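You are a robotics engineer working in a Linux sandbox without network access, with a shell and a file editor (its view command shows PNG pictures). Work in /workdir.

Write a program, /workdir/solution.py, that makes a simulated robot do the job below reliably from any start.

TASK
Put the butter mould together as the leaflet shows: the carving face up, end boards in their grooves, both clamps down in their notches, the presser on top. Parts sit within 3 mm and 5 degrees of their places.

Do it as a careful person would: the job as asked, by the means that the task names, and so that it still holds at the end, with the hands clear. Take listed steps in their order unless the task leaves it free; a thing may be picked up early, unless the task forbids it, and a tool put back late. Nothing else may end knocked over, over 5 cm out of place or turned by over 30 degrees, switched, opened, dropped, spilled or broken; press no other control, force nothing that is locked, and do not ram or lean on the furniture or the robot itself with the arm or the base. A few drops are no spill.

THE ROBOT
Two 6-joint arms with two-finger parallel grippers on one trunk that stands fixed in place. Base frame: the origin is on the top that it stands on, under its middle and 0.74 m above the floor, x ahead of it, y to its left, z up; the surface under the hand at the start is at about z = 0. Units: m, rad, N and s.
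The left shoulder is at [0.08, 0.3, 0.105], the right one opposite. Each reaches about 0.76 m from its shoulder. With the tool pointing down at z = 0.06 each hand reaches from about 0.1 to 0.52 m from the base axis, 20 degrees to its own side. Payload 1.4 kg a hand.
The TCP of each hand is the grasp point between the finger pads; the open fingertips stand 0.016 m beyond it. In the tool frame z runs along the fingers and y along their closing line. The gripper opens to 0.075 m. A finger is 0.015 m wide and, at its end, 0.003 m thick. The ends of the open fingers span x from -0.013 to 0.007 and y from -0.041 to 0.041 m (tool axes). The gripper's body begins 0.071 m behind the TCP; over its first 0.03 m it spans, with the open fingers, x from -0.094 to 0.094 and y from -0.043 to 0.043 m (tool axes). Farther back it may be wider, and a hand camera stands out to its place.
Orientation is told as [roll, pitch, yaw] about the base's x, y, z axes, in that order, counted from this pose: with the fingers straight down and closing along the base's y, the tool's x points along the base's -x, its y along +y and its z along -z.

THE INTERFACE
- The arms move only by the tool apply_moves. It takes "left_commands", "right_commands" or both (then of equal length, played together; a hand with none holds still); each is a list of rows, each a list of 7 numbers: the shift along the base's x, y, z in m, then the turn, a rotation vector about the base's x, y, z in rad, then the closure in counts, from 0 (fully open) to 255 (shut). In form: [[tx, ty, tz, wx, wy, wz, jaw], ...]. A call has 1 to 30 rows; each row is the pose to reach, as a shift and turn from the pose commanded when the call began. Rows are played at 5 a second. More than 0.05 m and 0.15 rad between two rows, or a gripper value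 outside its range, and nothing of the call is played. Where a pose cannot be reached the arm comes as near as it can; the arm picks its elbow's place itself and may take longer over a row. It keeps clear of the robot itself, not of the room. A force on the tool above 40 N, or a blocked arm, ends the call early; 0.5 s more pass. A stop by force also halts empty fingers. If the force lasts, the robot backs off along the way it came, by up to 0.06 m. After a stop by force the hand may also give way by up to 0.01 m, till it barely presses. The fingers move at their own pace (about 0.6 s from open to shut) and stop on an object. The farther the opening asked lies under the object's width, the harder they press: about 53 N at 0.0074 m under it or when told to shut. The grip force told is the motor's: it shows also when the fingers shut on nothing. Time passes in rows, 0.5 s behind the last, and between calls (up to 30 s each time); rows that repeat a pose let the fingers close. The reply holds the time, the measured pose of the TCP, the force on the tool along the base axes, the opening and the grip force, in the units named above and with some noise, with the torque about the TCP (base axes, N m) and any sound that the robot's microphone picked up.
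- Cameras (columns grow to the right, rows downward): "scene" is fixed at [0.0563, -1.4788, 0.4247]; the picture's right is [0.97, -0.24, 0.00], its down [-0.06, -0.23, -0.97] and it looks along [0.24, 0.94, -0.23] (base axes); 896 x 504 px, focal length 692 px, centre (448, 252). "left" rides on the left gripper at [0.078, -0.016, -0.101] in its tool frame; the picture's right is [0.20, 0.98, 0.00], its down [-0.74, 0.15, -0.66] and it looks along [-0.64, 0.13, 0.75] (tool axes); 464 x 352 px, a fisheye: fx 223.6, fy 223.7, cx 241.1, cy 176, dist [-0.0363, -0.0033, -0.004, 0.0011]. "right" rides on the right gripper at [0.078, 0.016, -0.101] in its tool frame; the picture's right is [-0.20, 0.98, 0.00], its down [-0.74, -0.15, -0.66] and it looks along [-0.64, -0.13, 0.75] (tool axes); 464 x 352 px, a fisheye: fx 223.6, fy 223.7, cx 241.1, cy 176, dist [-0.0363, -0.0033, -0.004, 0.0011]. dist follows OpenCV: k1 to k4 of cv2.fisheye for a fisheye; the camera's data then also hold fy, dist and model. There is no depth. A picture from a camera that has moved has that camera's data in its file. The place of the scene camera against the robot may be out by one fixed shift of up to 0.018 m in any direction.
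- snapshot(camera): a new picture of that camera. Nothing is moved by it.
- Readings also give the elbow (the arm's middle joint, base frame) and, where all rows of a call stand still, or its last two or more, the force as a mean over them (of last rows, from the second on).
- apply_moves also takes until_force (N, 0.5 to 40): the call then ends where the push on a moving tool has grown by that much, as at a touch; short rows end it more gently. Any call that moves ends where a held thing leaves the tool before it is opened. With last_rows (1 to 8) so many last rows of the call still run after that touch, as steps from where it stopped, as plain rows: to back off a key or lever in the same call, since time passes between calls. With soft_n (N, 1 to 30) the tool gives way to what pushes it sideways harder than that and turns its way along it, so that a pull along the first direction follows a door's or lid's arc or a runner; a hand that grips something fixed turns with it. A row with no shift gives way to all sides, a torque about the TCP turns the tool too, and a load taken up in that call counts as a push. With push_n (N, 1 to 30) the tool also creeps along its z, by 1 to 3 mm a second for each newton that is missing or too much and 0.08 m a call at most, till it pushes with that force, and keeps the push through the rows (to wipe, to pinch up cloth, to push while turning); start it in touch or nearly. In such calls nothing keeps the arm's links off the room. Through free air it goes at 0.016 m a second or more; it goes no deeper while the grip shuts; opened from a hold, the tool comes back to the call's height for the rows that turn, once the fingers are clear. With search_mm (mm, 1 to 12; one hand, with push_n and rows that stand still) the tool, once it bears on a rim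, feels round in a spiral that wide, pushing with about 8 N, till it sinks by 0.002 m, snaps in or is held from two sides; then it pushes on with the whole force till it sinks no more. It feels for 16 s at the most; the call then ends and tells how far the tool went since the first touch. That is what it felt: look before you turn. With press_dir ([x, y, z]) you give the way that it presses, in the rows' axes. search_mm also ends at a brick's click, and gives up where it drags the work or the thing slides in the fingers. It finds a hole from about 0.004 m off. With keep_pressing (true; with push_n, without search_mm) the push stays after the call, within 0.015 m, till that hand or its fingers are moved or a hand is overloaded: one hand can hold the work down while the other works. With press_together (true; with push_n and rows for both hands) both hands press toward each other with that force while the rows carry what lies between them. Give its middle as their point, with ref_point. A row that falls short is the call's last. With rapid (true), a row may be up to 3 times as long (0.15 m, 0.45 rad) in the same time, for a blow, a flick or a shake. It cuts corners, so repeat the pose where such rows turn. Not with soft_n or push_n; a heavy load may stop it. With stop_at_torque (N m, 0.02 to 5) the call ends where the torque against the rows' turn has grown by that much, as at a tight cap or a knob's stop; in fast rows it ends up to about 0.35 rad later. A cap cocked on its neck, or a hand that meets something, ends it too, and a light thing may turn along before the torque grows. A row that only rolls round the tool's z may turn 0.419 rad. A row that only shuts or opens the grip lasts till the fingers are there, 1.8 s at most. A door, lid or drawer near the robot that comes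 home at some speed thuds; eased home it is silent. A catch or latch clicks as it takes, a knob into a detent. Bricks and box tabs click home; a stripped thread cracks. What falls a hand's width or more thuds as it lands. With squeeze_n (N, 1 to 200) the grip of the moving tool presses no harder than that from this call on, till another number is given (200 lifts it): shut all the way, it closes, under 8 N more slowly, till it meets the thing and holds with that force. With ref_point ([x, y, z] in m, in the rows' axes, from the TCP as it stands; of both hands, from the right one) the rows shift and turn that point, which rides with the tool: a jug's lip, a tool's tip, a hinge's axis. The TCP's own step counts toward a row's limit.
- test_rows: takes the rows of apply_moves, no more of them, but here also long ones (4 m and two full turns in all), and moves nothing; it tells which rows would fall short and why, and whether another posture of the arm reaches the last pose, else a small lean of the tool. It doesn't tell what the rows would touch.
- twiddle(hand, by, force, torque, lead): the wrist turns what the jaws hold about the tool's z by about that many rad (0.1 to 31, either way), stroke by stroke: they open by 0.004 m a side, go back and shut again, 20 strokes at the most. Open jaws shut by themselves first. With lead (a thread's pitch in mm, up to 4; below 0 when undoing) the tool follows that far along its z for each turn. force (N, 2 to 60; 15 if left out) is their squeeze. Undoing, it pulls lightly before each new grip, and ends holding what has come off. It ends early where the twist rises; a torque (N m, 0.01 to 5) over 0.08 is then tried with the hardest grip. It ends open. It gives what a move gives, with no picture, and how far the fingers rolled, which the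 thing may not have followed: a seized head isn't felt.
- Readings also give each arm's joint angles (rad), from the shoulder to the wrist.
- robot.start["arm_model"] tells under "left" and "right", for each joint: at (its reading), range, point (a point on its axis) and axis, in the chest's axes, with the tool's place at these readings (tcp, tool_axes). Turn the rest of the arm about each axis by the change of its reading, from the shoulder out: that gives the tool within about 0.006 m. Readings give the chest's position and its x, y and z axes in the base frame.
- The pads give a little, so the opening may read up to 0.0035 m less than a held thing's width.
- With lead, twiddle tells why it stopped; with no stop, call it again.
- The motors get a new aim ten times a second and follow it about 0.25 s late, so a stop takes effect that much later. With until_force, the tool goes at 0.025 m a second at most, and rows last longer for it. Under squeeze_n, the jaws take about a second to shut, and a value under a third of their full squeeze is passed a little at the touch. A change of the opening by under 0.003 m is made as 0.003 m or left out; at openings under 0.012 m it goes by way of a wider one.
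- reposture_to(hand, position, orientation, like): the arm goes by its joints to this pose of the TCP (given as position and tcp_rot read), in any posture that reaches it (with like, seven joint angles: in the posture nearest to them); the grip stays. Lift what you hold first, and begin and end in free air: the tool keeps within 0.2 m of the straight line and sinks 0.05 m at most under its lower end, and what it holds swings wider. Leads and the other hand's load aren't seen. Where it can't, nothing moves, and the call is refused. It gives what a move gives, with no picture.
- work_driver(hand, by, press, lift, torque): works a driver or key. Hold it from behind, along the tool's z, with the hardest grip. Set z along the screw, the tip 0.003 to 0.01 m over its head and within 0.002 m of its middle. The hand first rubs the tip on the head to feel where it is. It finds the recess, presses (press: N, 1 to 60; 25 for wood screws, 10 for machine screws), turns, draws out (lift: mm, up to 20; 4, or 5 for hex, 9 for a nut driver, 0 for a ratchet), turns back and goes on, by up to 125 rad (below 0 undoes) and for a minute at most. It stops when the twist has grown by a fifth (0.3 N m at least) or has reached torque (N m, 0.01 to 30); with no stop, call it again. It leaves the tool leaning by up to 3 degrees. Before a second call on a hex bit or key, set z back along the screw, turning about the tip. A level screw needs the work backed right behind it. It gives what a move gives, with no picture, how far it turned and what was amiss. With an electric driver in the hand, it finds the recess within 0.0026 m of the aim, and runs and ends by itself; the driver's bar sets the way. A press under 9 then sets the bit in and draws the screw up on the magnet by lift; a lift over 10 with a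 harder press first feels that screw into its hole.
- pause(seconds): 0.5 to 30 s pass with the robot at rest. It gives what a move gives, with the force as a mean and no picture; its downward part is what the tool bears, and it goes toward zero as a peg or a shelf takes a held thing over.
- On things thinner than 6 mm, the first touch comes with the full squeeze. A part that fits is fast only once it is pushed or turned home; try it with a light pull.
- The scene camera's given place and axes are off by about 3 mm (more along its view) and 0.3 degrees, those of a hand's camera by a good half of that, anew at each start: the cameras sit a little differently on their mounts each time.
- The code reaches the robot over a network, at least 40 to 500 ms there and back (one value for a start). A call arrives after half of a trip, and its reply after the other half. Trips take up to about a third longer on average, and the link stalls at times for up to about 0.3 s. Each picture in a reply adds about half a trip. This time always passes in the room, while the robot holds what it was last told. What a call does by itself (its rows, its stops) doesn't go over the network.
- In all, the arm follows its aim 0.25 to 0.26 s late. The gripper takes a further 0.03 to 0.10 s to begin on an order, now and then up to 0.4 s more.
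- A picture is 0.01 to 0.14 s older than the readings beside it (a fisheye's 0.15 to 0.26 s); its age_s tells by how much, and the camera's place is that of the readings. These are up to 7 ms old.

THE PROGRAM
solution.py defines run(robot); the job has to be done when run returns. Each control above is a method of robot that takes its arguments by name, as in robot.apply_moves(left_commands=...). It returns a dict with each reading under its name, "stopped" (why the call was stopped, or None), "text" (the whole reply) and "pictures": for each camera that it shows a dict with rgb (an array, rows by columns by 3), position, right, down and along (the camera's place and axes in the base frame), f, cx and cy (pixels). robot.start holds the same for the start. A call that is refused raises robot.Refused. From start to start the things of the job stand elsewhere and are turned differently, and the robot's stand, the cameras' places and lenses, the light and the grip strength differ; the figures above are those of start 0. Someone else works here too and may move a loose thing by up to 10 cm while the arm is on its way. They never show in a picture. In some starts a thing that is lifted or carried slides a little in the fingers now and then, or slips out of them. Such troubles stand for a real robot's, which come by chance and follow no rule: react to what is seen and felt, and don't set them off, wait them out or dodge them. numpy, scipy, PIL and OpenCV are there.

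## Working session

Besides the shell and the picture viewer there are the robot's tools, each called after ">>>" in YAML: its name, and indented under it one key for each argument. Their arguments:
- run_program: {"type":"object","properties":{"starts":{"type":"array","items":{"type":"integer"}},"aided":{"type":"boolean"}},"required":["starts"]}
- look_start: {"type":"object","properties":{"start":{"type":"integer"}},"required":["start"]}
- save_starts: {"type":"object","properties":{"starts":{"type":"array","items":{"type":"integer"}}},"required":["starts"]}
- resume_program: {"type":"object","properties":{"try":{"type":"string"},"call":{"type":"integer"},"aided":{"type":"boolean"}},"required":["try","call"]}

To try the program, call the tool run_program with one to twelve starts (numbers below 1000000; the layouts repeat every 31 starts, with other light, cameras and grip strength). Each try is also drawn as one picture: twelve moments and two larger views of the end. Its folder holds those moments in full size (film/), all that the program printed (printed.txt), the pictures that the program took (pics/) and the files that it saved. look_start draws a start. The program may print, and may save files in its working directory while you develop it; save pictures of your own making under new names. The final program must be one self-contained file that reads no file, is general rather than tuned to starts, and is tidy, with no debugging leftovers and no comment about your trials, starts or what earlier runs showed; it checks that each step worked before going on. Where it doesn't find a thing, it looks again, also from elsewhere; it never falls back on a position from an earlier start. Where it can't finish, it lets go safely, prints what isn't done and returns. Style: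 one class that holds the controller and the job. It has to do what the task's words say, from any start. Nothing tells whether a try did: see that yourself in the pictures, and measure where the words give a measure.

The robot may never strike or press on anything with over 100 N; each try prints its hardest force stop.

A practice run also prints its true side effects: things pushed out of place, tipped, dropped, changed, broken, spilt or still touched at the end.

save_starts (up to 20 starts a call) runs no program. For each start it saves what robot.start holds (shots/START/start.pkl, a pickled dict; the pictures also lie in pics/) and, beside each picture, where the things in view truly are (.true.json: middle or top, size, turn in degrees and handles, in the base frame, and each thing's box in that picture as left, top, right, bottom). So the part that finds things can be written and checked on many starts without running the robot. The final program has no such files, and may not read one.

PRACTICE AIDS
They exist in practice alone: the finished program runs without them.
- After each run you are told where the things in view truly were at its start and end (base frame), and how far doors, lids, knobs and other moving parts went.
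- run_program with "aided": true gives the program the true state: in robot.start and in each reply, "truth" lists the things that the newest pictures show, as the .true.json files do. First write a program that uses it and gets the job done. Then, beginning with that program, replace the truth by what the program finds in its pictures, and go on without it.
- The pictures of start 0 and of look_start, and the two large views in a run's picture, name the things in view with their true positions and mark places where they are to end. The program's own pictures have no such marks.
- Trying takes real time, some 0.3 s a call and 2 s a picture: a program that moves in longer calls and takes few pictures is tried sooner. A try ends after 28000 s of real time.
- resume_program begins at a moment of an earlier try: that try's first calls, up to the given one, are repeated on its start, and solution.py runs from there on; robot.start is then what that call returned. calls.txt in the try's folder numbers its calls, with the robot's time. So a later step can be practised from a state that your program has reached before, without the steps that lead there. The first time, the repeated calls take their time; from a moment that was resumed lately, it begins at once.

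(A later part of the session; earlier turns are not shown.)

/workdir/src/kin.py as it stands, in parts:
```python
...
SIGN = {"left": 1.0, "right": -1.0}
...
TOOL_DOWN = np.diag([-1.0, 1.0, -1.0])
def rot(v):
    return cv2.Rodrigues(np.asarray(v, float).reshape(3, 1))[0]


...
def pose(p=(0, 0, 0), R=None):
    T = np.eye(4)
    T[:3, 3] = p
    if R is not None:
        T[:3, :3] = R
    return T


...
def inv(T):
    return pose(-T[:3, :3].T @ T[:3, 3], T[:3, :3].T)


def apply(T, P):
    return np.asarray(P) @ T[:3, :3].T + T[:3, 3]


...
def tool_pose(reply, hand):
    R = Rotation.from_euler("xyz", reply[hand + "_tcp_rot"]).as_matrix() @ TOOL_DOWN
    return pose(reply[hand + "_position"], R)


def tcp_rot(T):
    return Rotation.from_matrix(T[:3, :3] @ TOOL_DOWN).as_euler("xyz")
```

View /workdir/v/a.png

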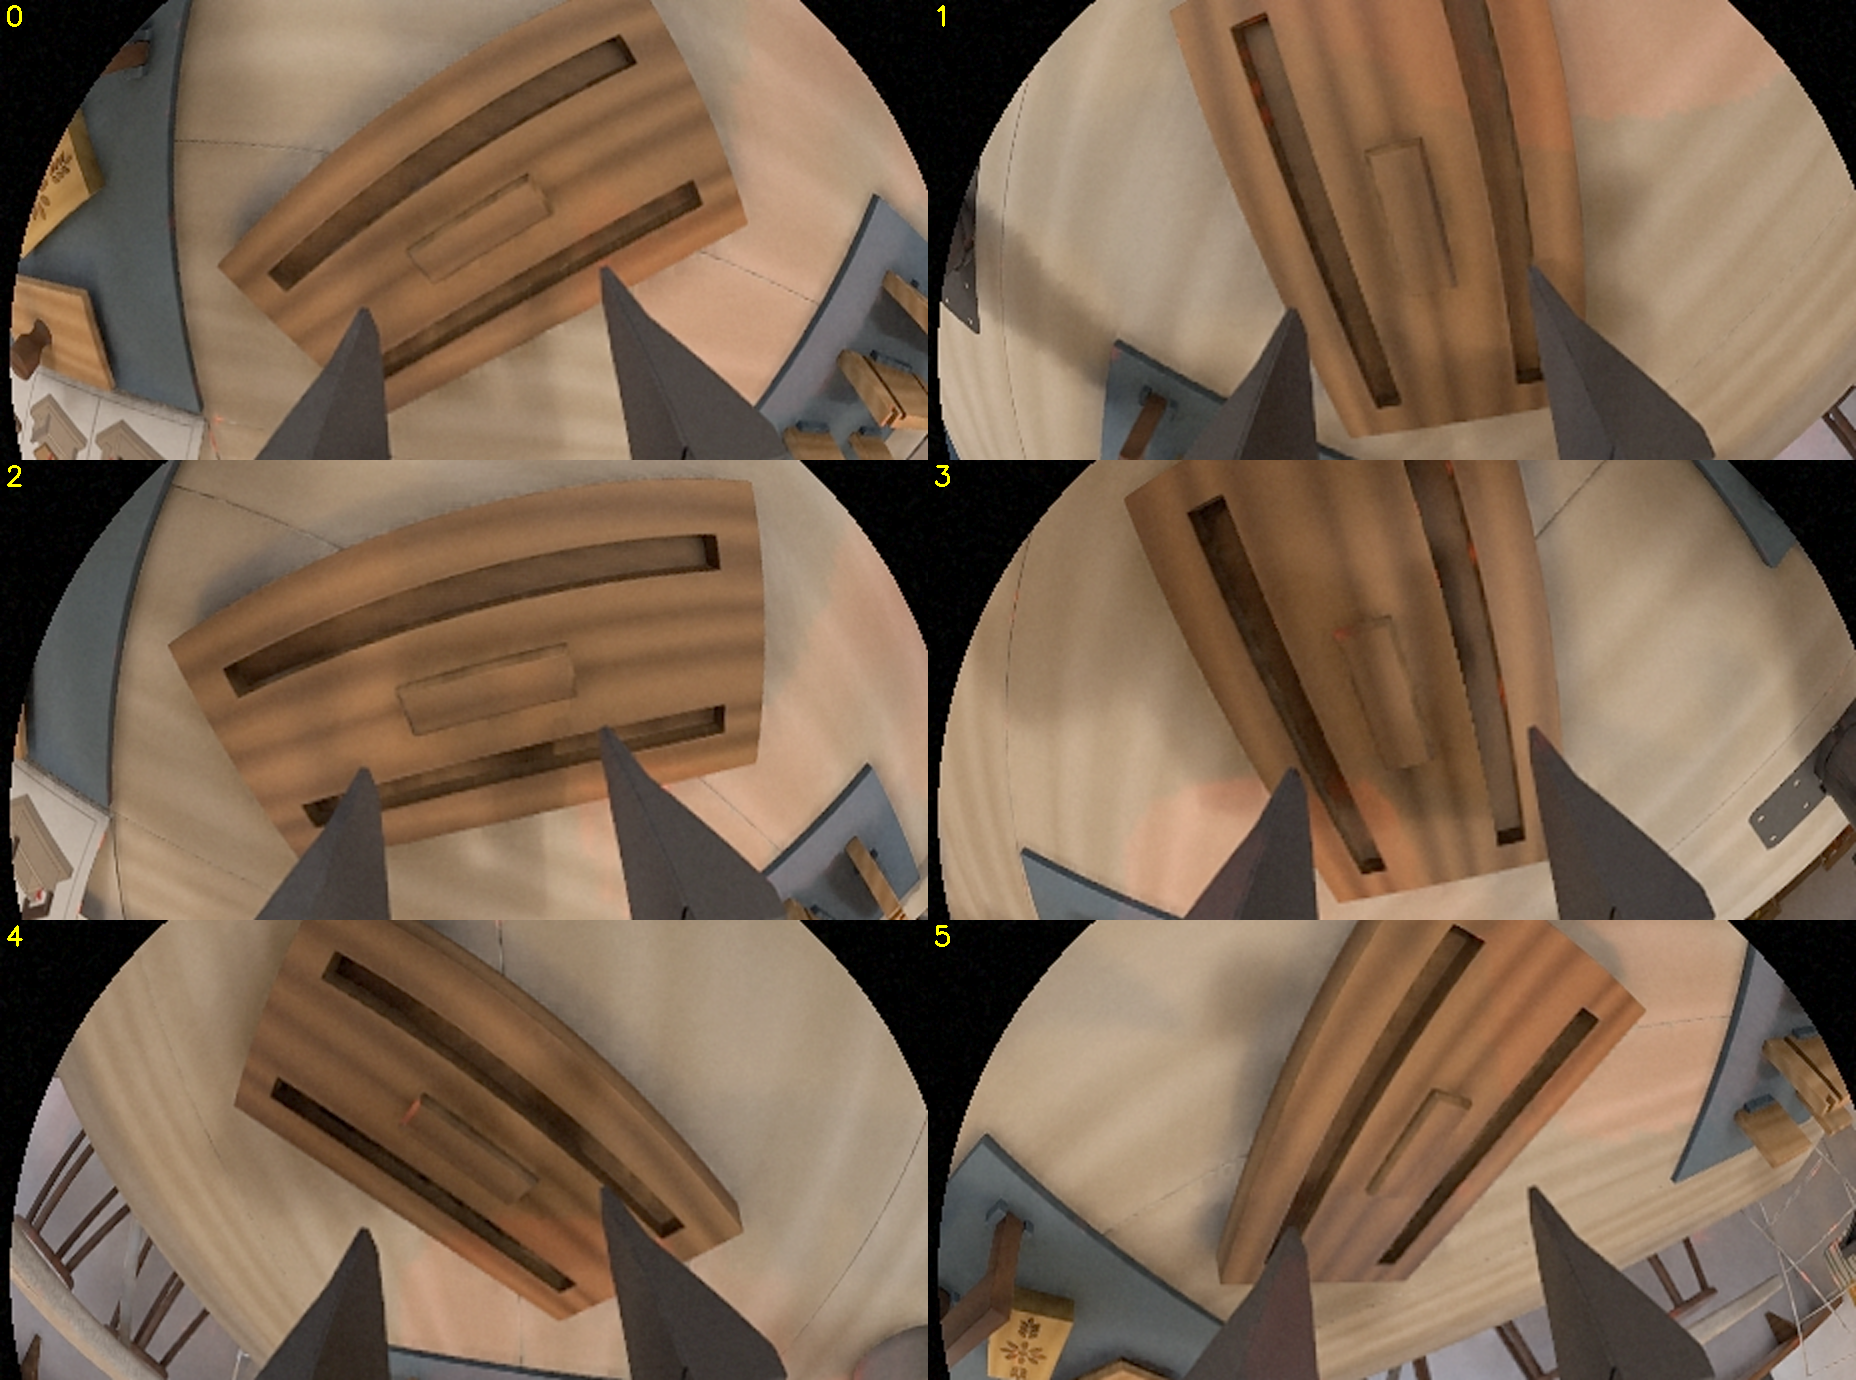

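View /workdir/v/b.png

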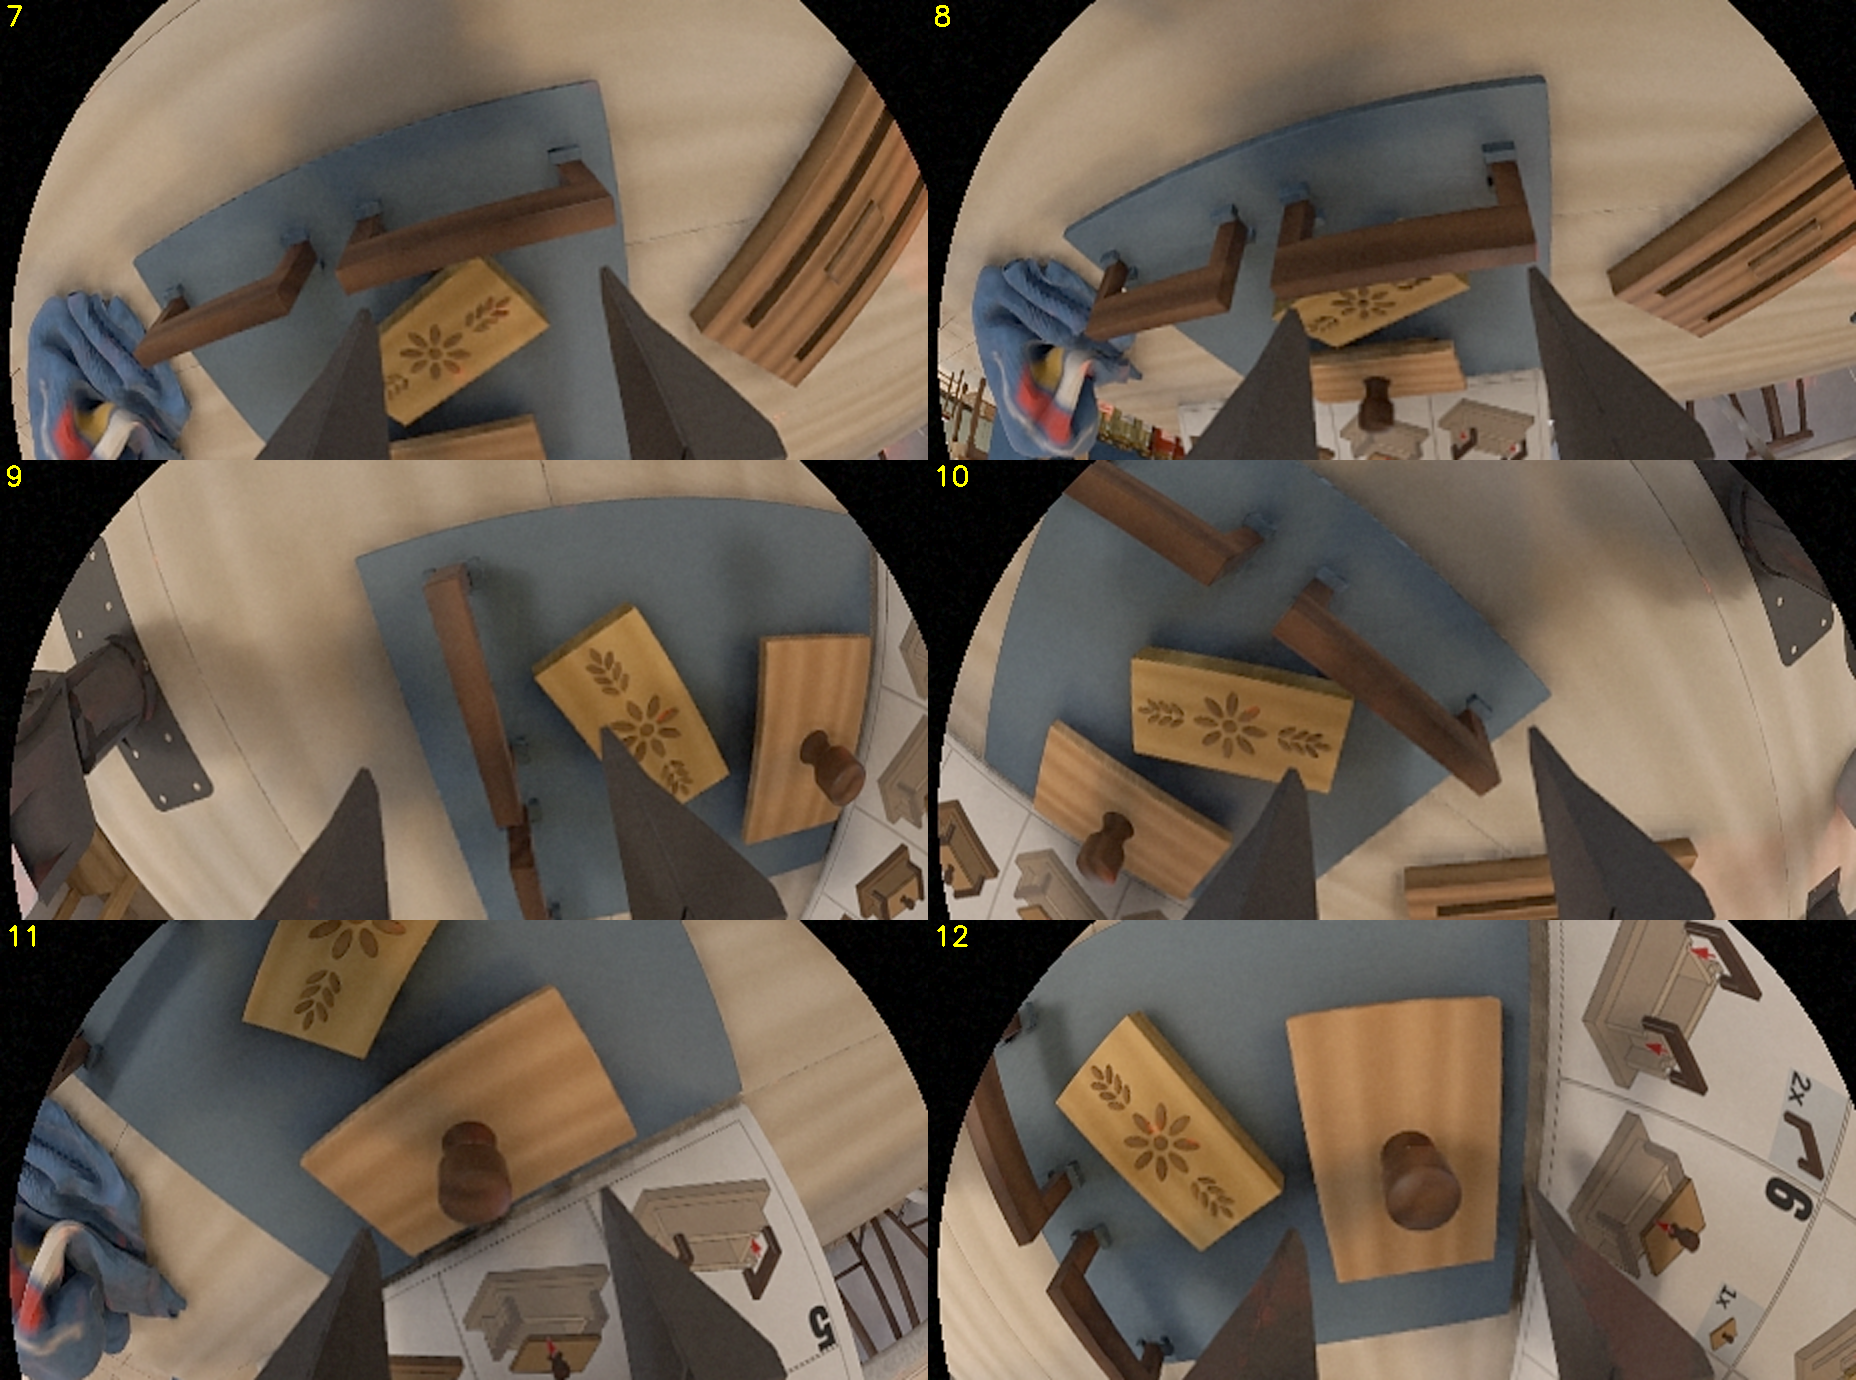

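View /workdir/v/c.png

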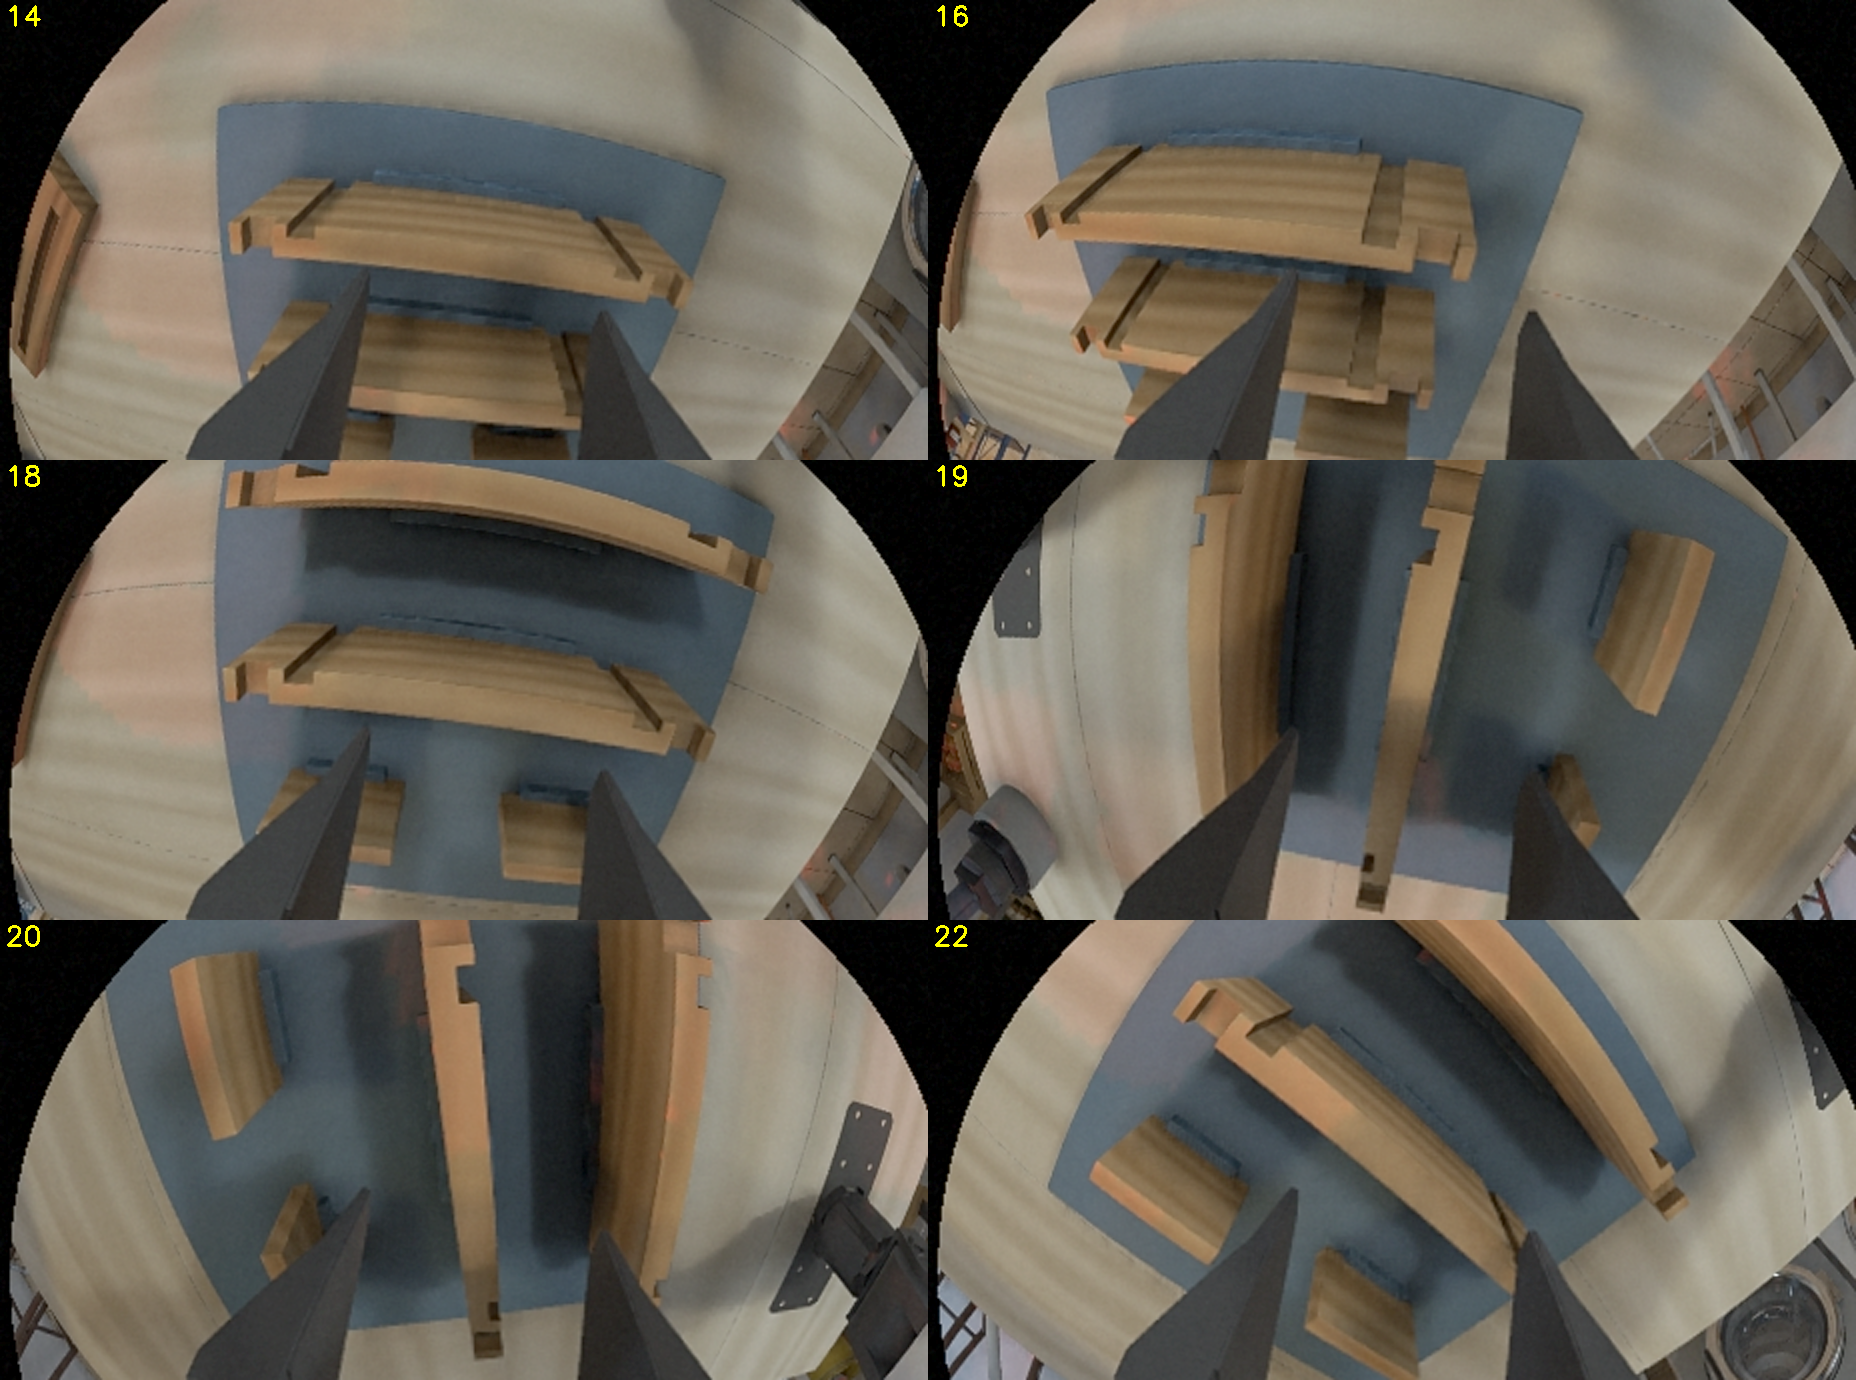

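View /workdir/v/d.png

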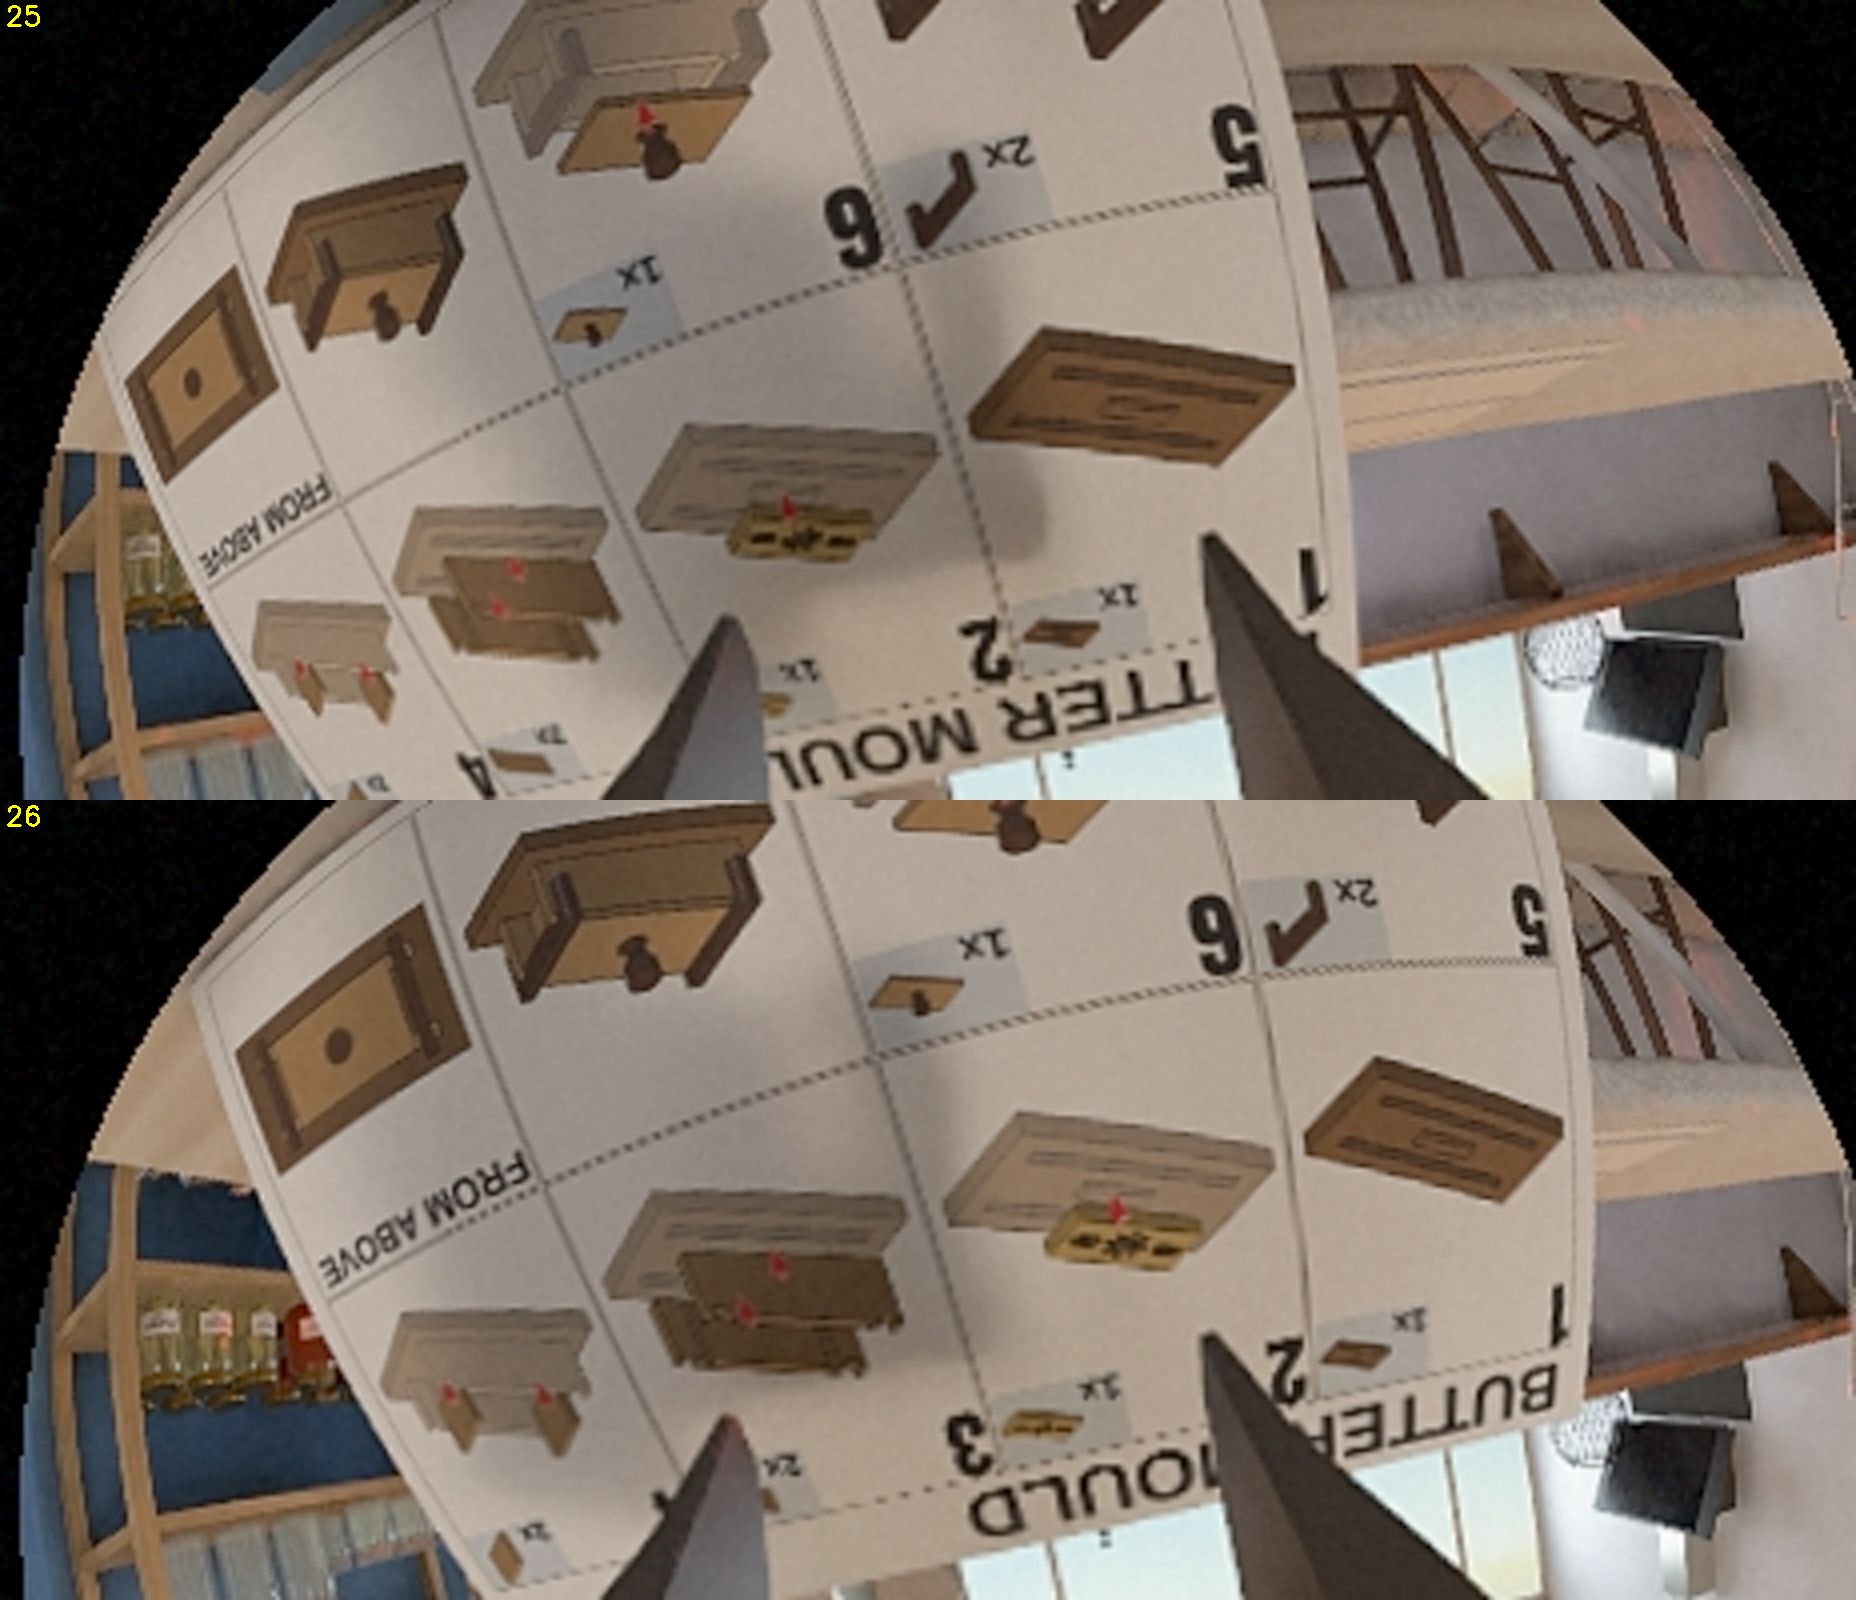

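```bash
cd /workdir; cat > src/exp2.py <<'E'
import pickle
def run(robot):
    out=[]
    for h in ('left','right'):
        T=pose((0.25,-0.02*SIGN[h]+0.07*SIGN[h]*0,0.13),rot((0,0,-SIGN[h]*0.2))@TOOL_DOWN)
        T=pose((0.2,0.12*SIGN[h],0.11),rot((0,0,-SIGN[h]*2.6))@TOOL_DOWN)
        robot.reposture_to(hand=h,position=list(T[:3,3]),orientation=list(tcp_rot(T)))
        for jaw in (0,30,68,110,150,190,210,225,255):
            r=robot.apply_moves(**{h+'_commands':[[0,0,0,0,0,0,jaw]]*3})
            p=robot.snapshot(camera=h)['pictures'][h]
            print(h,jaw,r[h+'_width'],r[h+'_grip_force'],r['t'])
            out.append(dict(hand=h,pic=p,r=r,cmd=T))
        r=robot.apply_moves(**{h+'_commands':[[0,0,0,0,0,0,0]]*3})
        T=pose((0.35,0.3*SIGN[h],0.13),TOOL_DOWN)
        robot.reposture_to(hand=h,position=list(T[:3,3]),orientation=list(tcp_rot(T)))
    pickle.dump(out,open('views.pkl','wb'))
E
cat src/kin.py src/exp2.py > solution.py; python3 - <<'E'
import pickle,cv2,numpy as np
ims=[]
for s in range(31):
    d=pickle.load(open(f'shots/{s}/start.pkl','rb'))
    h='right' if s%2 else 'left'
    im=cv2.resize(d['pictures'][h]['rgb'][:270,:,::-1],None,fx=.66,fy=.66,interpolation=cv2.INTER_AREA).copy()
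    cv2.putText(im,str(s),(5,25),0,0.7,(0,255,255),2); ims.append(im)
cv2.imwrite('v/a.png',np.vstack([np.hstack(ims[r*5:r*5+5]) for r in range(6)]))
E
```

```text
(no output)
```

>>> run_program:
  starts: [28]

```text
start 28: the program ran to its end; ended at 34 s after 42 calls; force stops 0; side effects: none; picture: runs/005_start28/film.png
truly, at the start (base frame, m): butter mould base middle [0.274, -0.084, 0.014], turned 156.0 degrees; grooved mould side middle [0.252, 0.218, 0.042], turned 86.0 degrees; mould end board middle [0.406, 0.266, 0.037], turned -94.0 degrees; mould clamp middle [0.23, -0.419, 0.034], turned -90.0 degrees; grooved mould side middle [0.322, 0.214, 0.042], turned 86.0 degrees; mould end board middle [0.398, 0.15, 0.037], turned -94.0 degrees; mould clamp middle [0.23, -0.551, 0.034], turned -90.0 degrees; carved print plate middle [0.319, -0.577, 0.016], turned 85.0 degrees; butter presser middle [0.408, -0.485, 0.038], turned -90.0 degrees; mould side board middle [0.347, 0.212, 0.009], turned -94.0 degrees; mould presser board middle [0.33, -0.485, 0.008], turned -90.0 degrees; butter mould leaflet middle [0.584, -0.556, 0.133], turned -91.0 degrees
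truly, at the end (base frame, m): butter mould base middle [0.274, -0.084, 0.014], turned 156.0 degrees; grooved mould side middle [0.252, 0.218, 0.042], turned 86.0 degrees; mould end board middle [0.406, 0.266, 0.037], turned -94.0 degrees; mould clamp middle [0.23, -0.419, 0.034], turned -90.0 degrees; grooved mould side middle [0.322, 0.214, 0.042], turned 86.0 degrees; mould end board middle [0.398, 0.15, 0.037], turned -94.0 degrees; mould clamp middle [0.23, -0.551, 0.034], turned -90.0 degrees; carved print plate middle [0.319, -0.577, 0.016], turned 85.0 degrees; butter presser middle [0.408, -0.485, 0.038], turned -90.0 degrees; mould side board middle [0.347, 0.212, 0.009], turned -94.0 degrees; mould presser board middle [0.33, -0.485, 0.008], turned -90.0 degrees; butter mould leaflet middle [0.584, -0.556, 0.133], turned -91.0 degrees
left 0 0.075 0.1 2.6
left 30 0.066 0.0 4.1
left 68 0.0551 0.0 5.6
left 110 0.043 0.1 7.1
left 150 0.0309 0.0 8.6
left 190 0.019 0.2 10.1
left 210 0.0129 0.1 11.5
left 225 0.008 0.1 12.8
left 255 0.0 38.8 14.1
right 0 0.075 0.0 19.9
right 30 0.066 0.0 21.2
right 68 0.0551 0.0 22.7
right 110 0.043 0.0 24.1
right 150 0.0309 0.0 25.6
right 190 0.019 0.1 27.1
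right 210 0.0129 0.0 28.6
right 225 0.008 0.1 30.0
right 255 0.0 39.0 31.3
```

View /workdir/v/a.png

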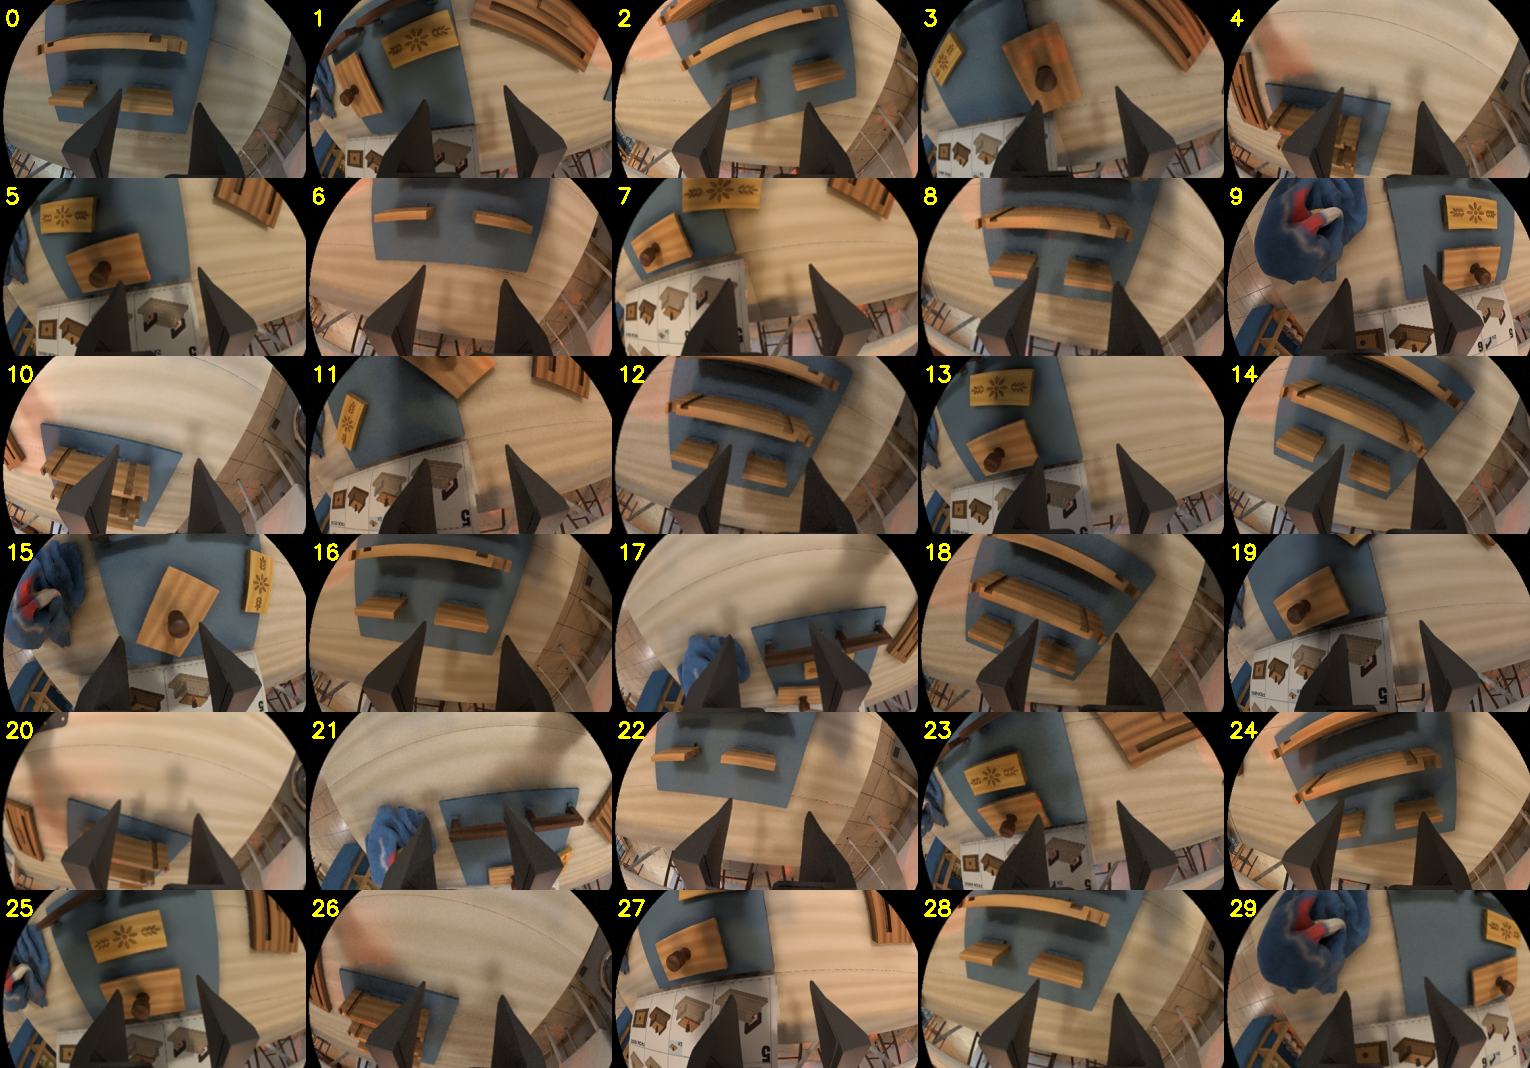

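```bash
cd /workdir; cp runs/005_start28/views.pkl v/fingers.pkl; python3 - <<'E'
import pickle,cv2,numpy as np
V=pickle.load(open('v/fingers.pkl','rb'))
ims=[]
for i in (0,4,6,9,13,15):
    im=cv2.resize(V[i]['pic']['rgb'][100:352,60:420,::-1],None,fx=1.7,fy=1.7,interpolation=cv2.INTER_CUBIC)
    im=(255*(im/255.)**0.6).astype(np.uint8); ims.append(im)
cv2.imwrite('v/a.png',np.vstack([np.hstack(ims[:3]),np.hstack(ims[3:])]))
E
```

```text
(no output)
```

View /workdir/v/a.png

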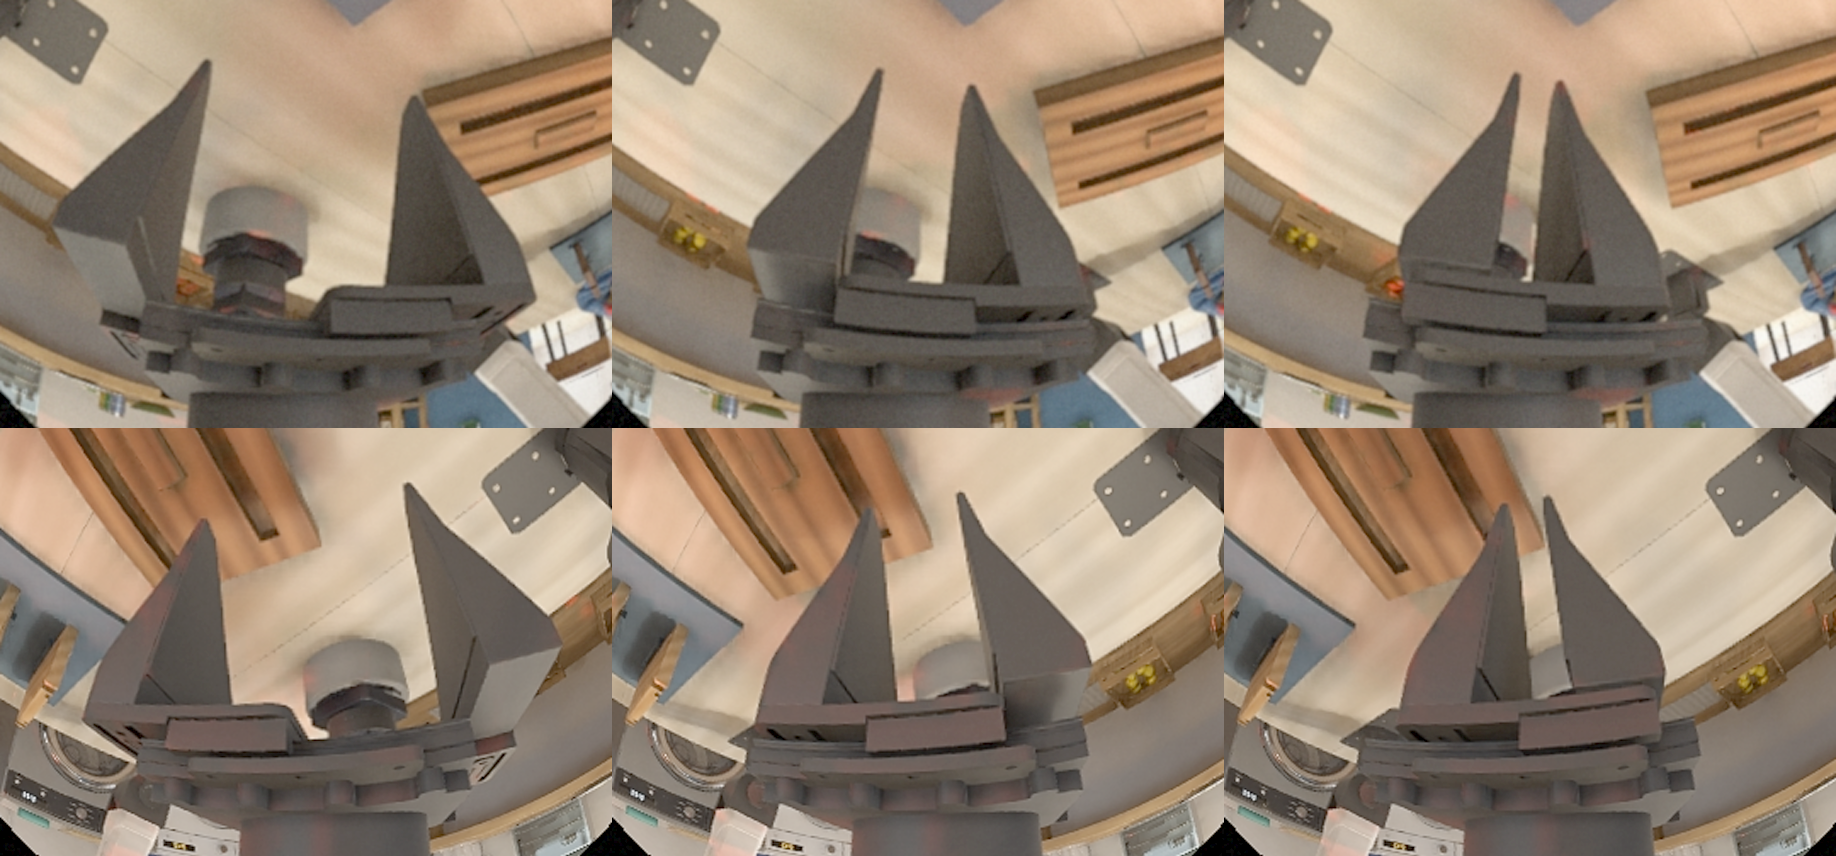

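```bash
cd /workdir; cat > src/vis.py <<'E'


def project(pic, P):
    """Pixels of points given in a hand camera's frame."""
    r = np.maximum(np.hypot(P[..., 0], P[..., 1]), 1e-9)
    a = np.arctan2(r, P[..., 2])
    a2, k = a * a, pic["dist"]
    s = a * (1 + a2 * (k[0] + a2 * (k[1] + a2 * (k[2] + a2 * k[3])))) / r
    return np.stack([pic["f"] * s * P[..., 0] + pic["cx"], pic["fy"] * s * P[..., 1] + pic["cy"]], -1)


def rays(pic, uv):
    """Unit rays of pixels in a hand camera's frame."""
    x, y = (uv[..., 0] - pic["cx"]) / pic["f"], (uv[..., 1] - pic["cy"]) / pic["fy"]
    d = np.maximum(np.hypot(x, y), 1e-9)
    a, k = d, pic["dist"]
    for _ in range(6):
        a2 = a * a
        a = d / (1 + a2 * (k[0] + a2 * (k[1] + a2 * (k[2] + a2 * k[3]))))
    s = np.sin(a) / d
    return np.stack([x * s, y * s, np.cos(a)], -1)


def camera_pose(pic):
    u, _, v = np.linalg.svd(np.array([pic["right"], pic["down"], pic["along"]]).T)
    return pose(pic["position"], u @ v)
E
python3 - <<'E'
import pickle
exec(open('src/kin.py').read()+open('src/vis.py').read())
from scipy.optimize import least_squares
np.set_printoptions(precision=4,suppress=True,linewidth=200)
V=pickle.load(open('v/fingers.pkl','rb'))
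obs={'Atip':(0,-1,[(207,61),(267,69),(292,73)]),'Ash':(0,-1,[(55,220),(138,228),(180,232)]),'Btip':(0,1,[(415,97),(359,86),(336,82)]),'Bsh':(0,1,[(521,243),(458,236),(431,235)]),'Bin':(0,1,[(387,283),(333,283),(311,282)]),
'rAtip':(9,-1,[(204,520-428),(870-612,509-428),(1505-1224,504-428)]),'rBtip':(9,1,[(407,484-428),(961-612,492-428),(1547-1224,496-428)]),'rBsh':(9,1,[(556,625-428),(1085-612,642-428),(1660-1224,648-428)]),'rAin':(9,-1,[(231,703-428),(896-612,701-428),(1532-1224,699-428)])}
for k,(o,s,pts) in obs.items():
    def res(p):
        out=[]
        for i,(x,y) in zip((0,4,6),pts):
            v=V[o+i];h=v['hand'];C=inv(tool_pose(v['r'],h))@camera_pose(v['pic'])
            P=p+[0,s*v['r'][h+'_width']/2,0]
            out+=list(project(v['pic'],apply(inv(C),P))-[60+(x+.5)/1.7-.5,100+(y+.5)/1.7-.5])
        return out
    r=least_squares(res,[0,0,0.]); print(k,r.x,np.abs(r.fun).max())
E
```

```text
Atip [0.0047 0.0005 0.0139] 0.5196148646487302
Ash [ 0.0056 -0.0225 -0.0588] 5.709772009989678
Btip [0.0051 0.0035 0.0128] 0.43242046400746403
Bsh [ 0.0072  0.024  -0.0515] 2.183813452952677
Bin [-0.0524  0.0064 -0.0355] 1.1696472133714337
rAtip [ 0.0054 -0.0023  0.0161] 0.3697283675270171
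rBtip [0.0051 0.0007 0.0171] 0.6492078130553409
rBsh [ 0.007   0.024  -0.0554] 0.9733881857125937
rAin [-0.0488 -0.0036 -0.0335] 0.4011449002778136
```

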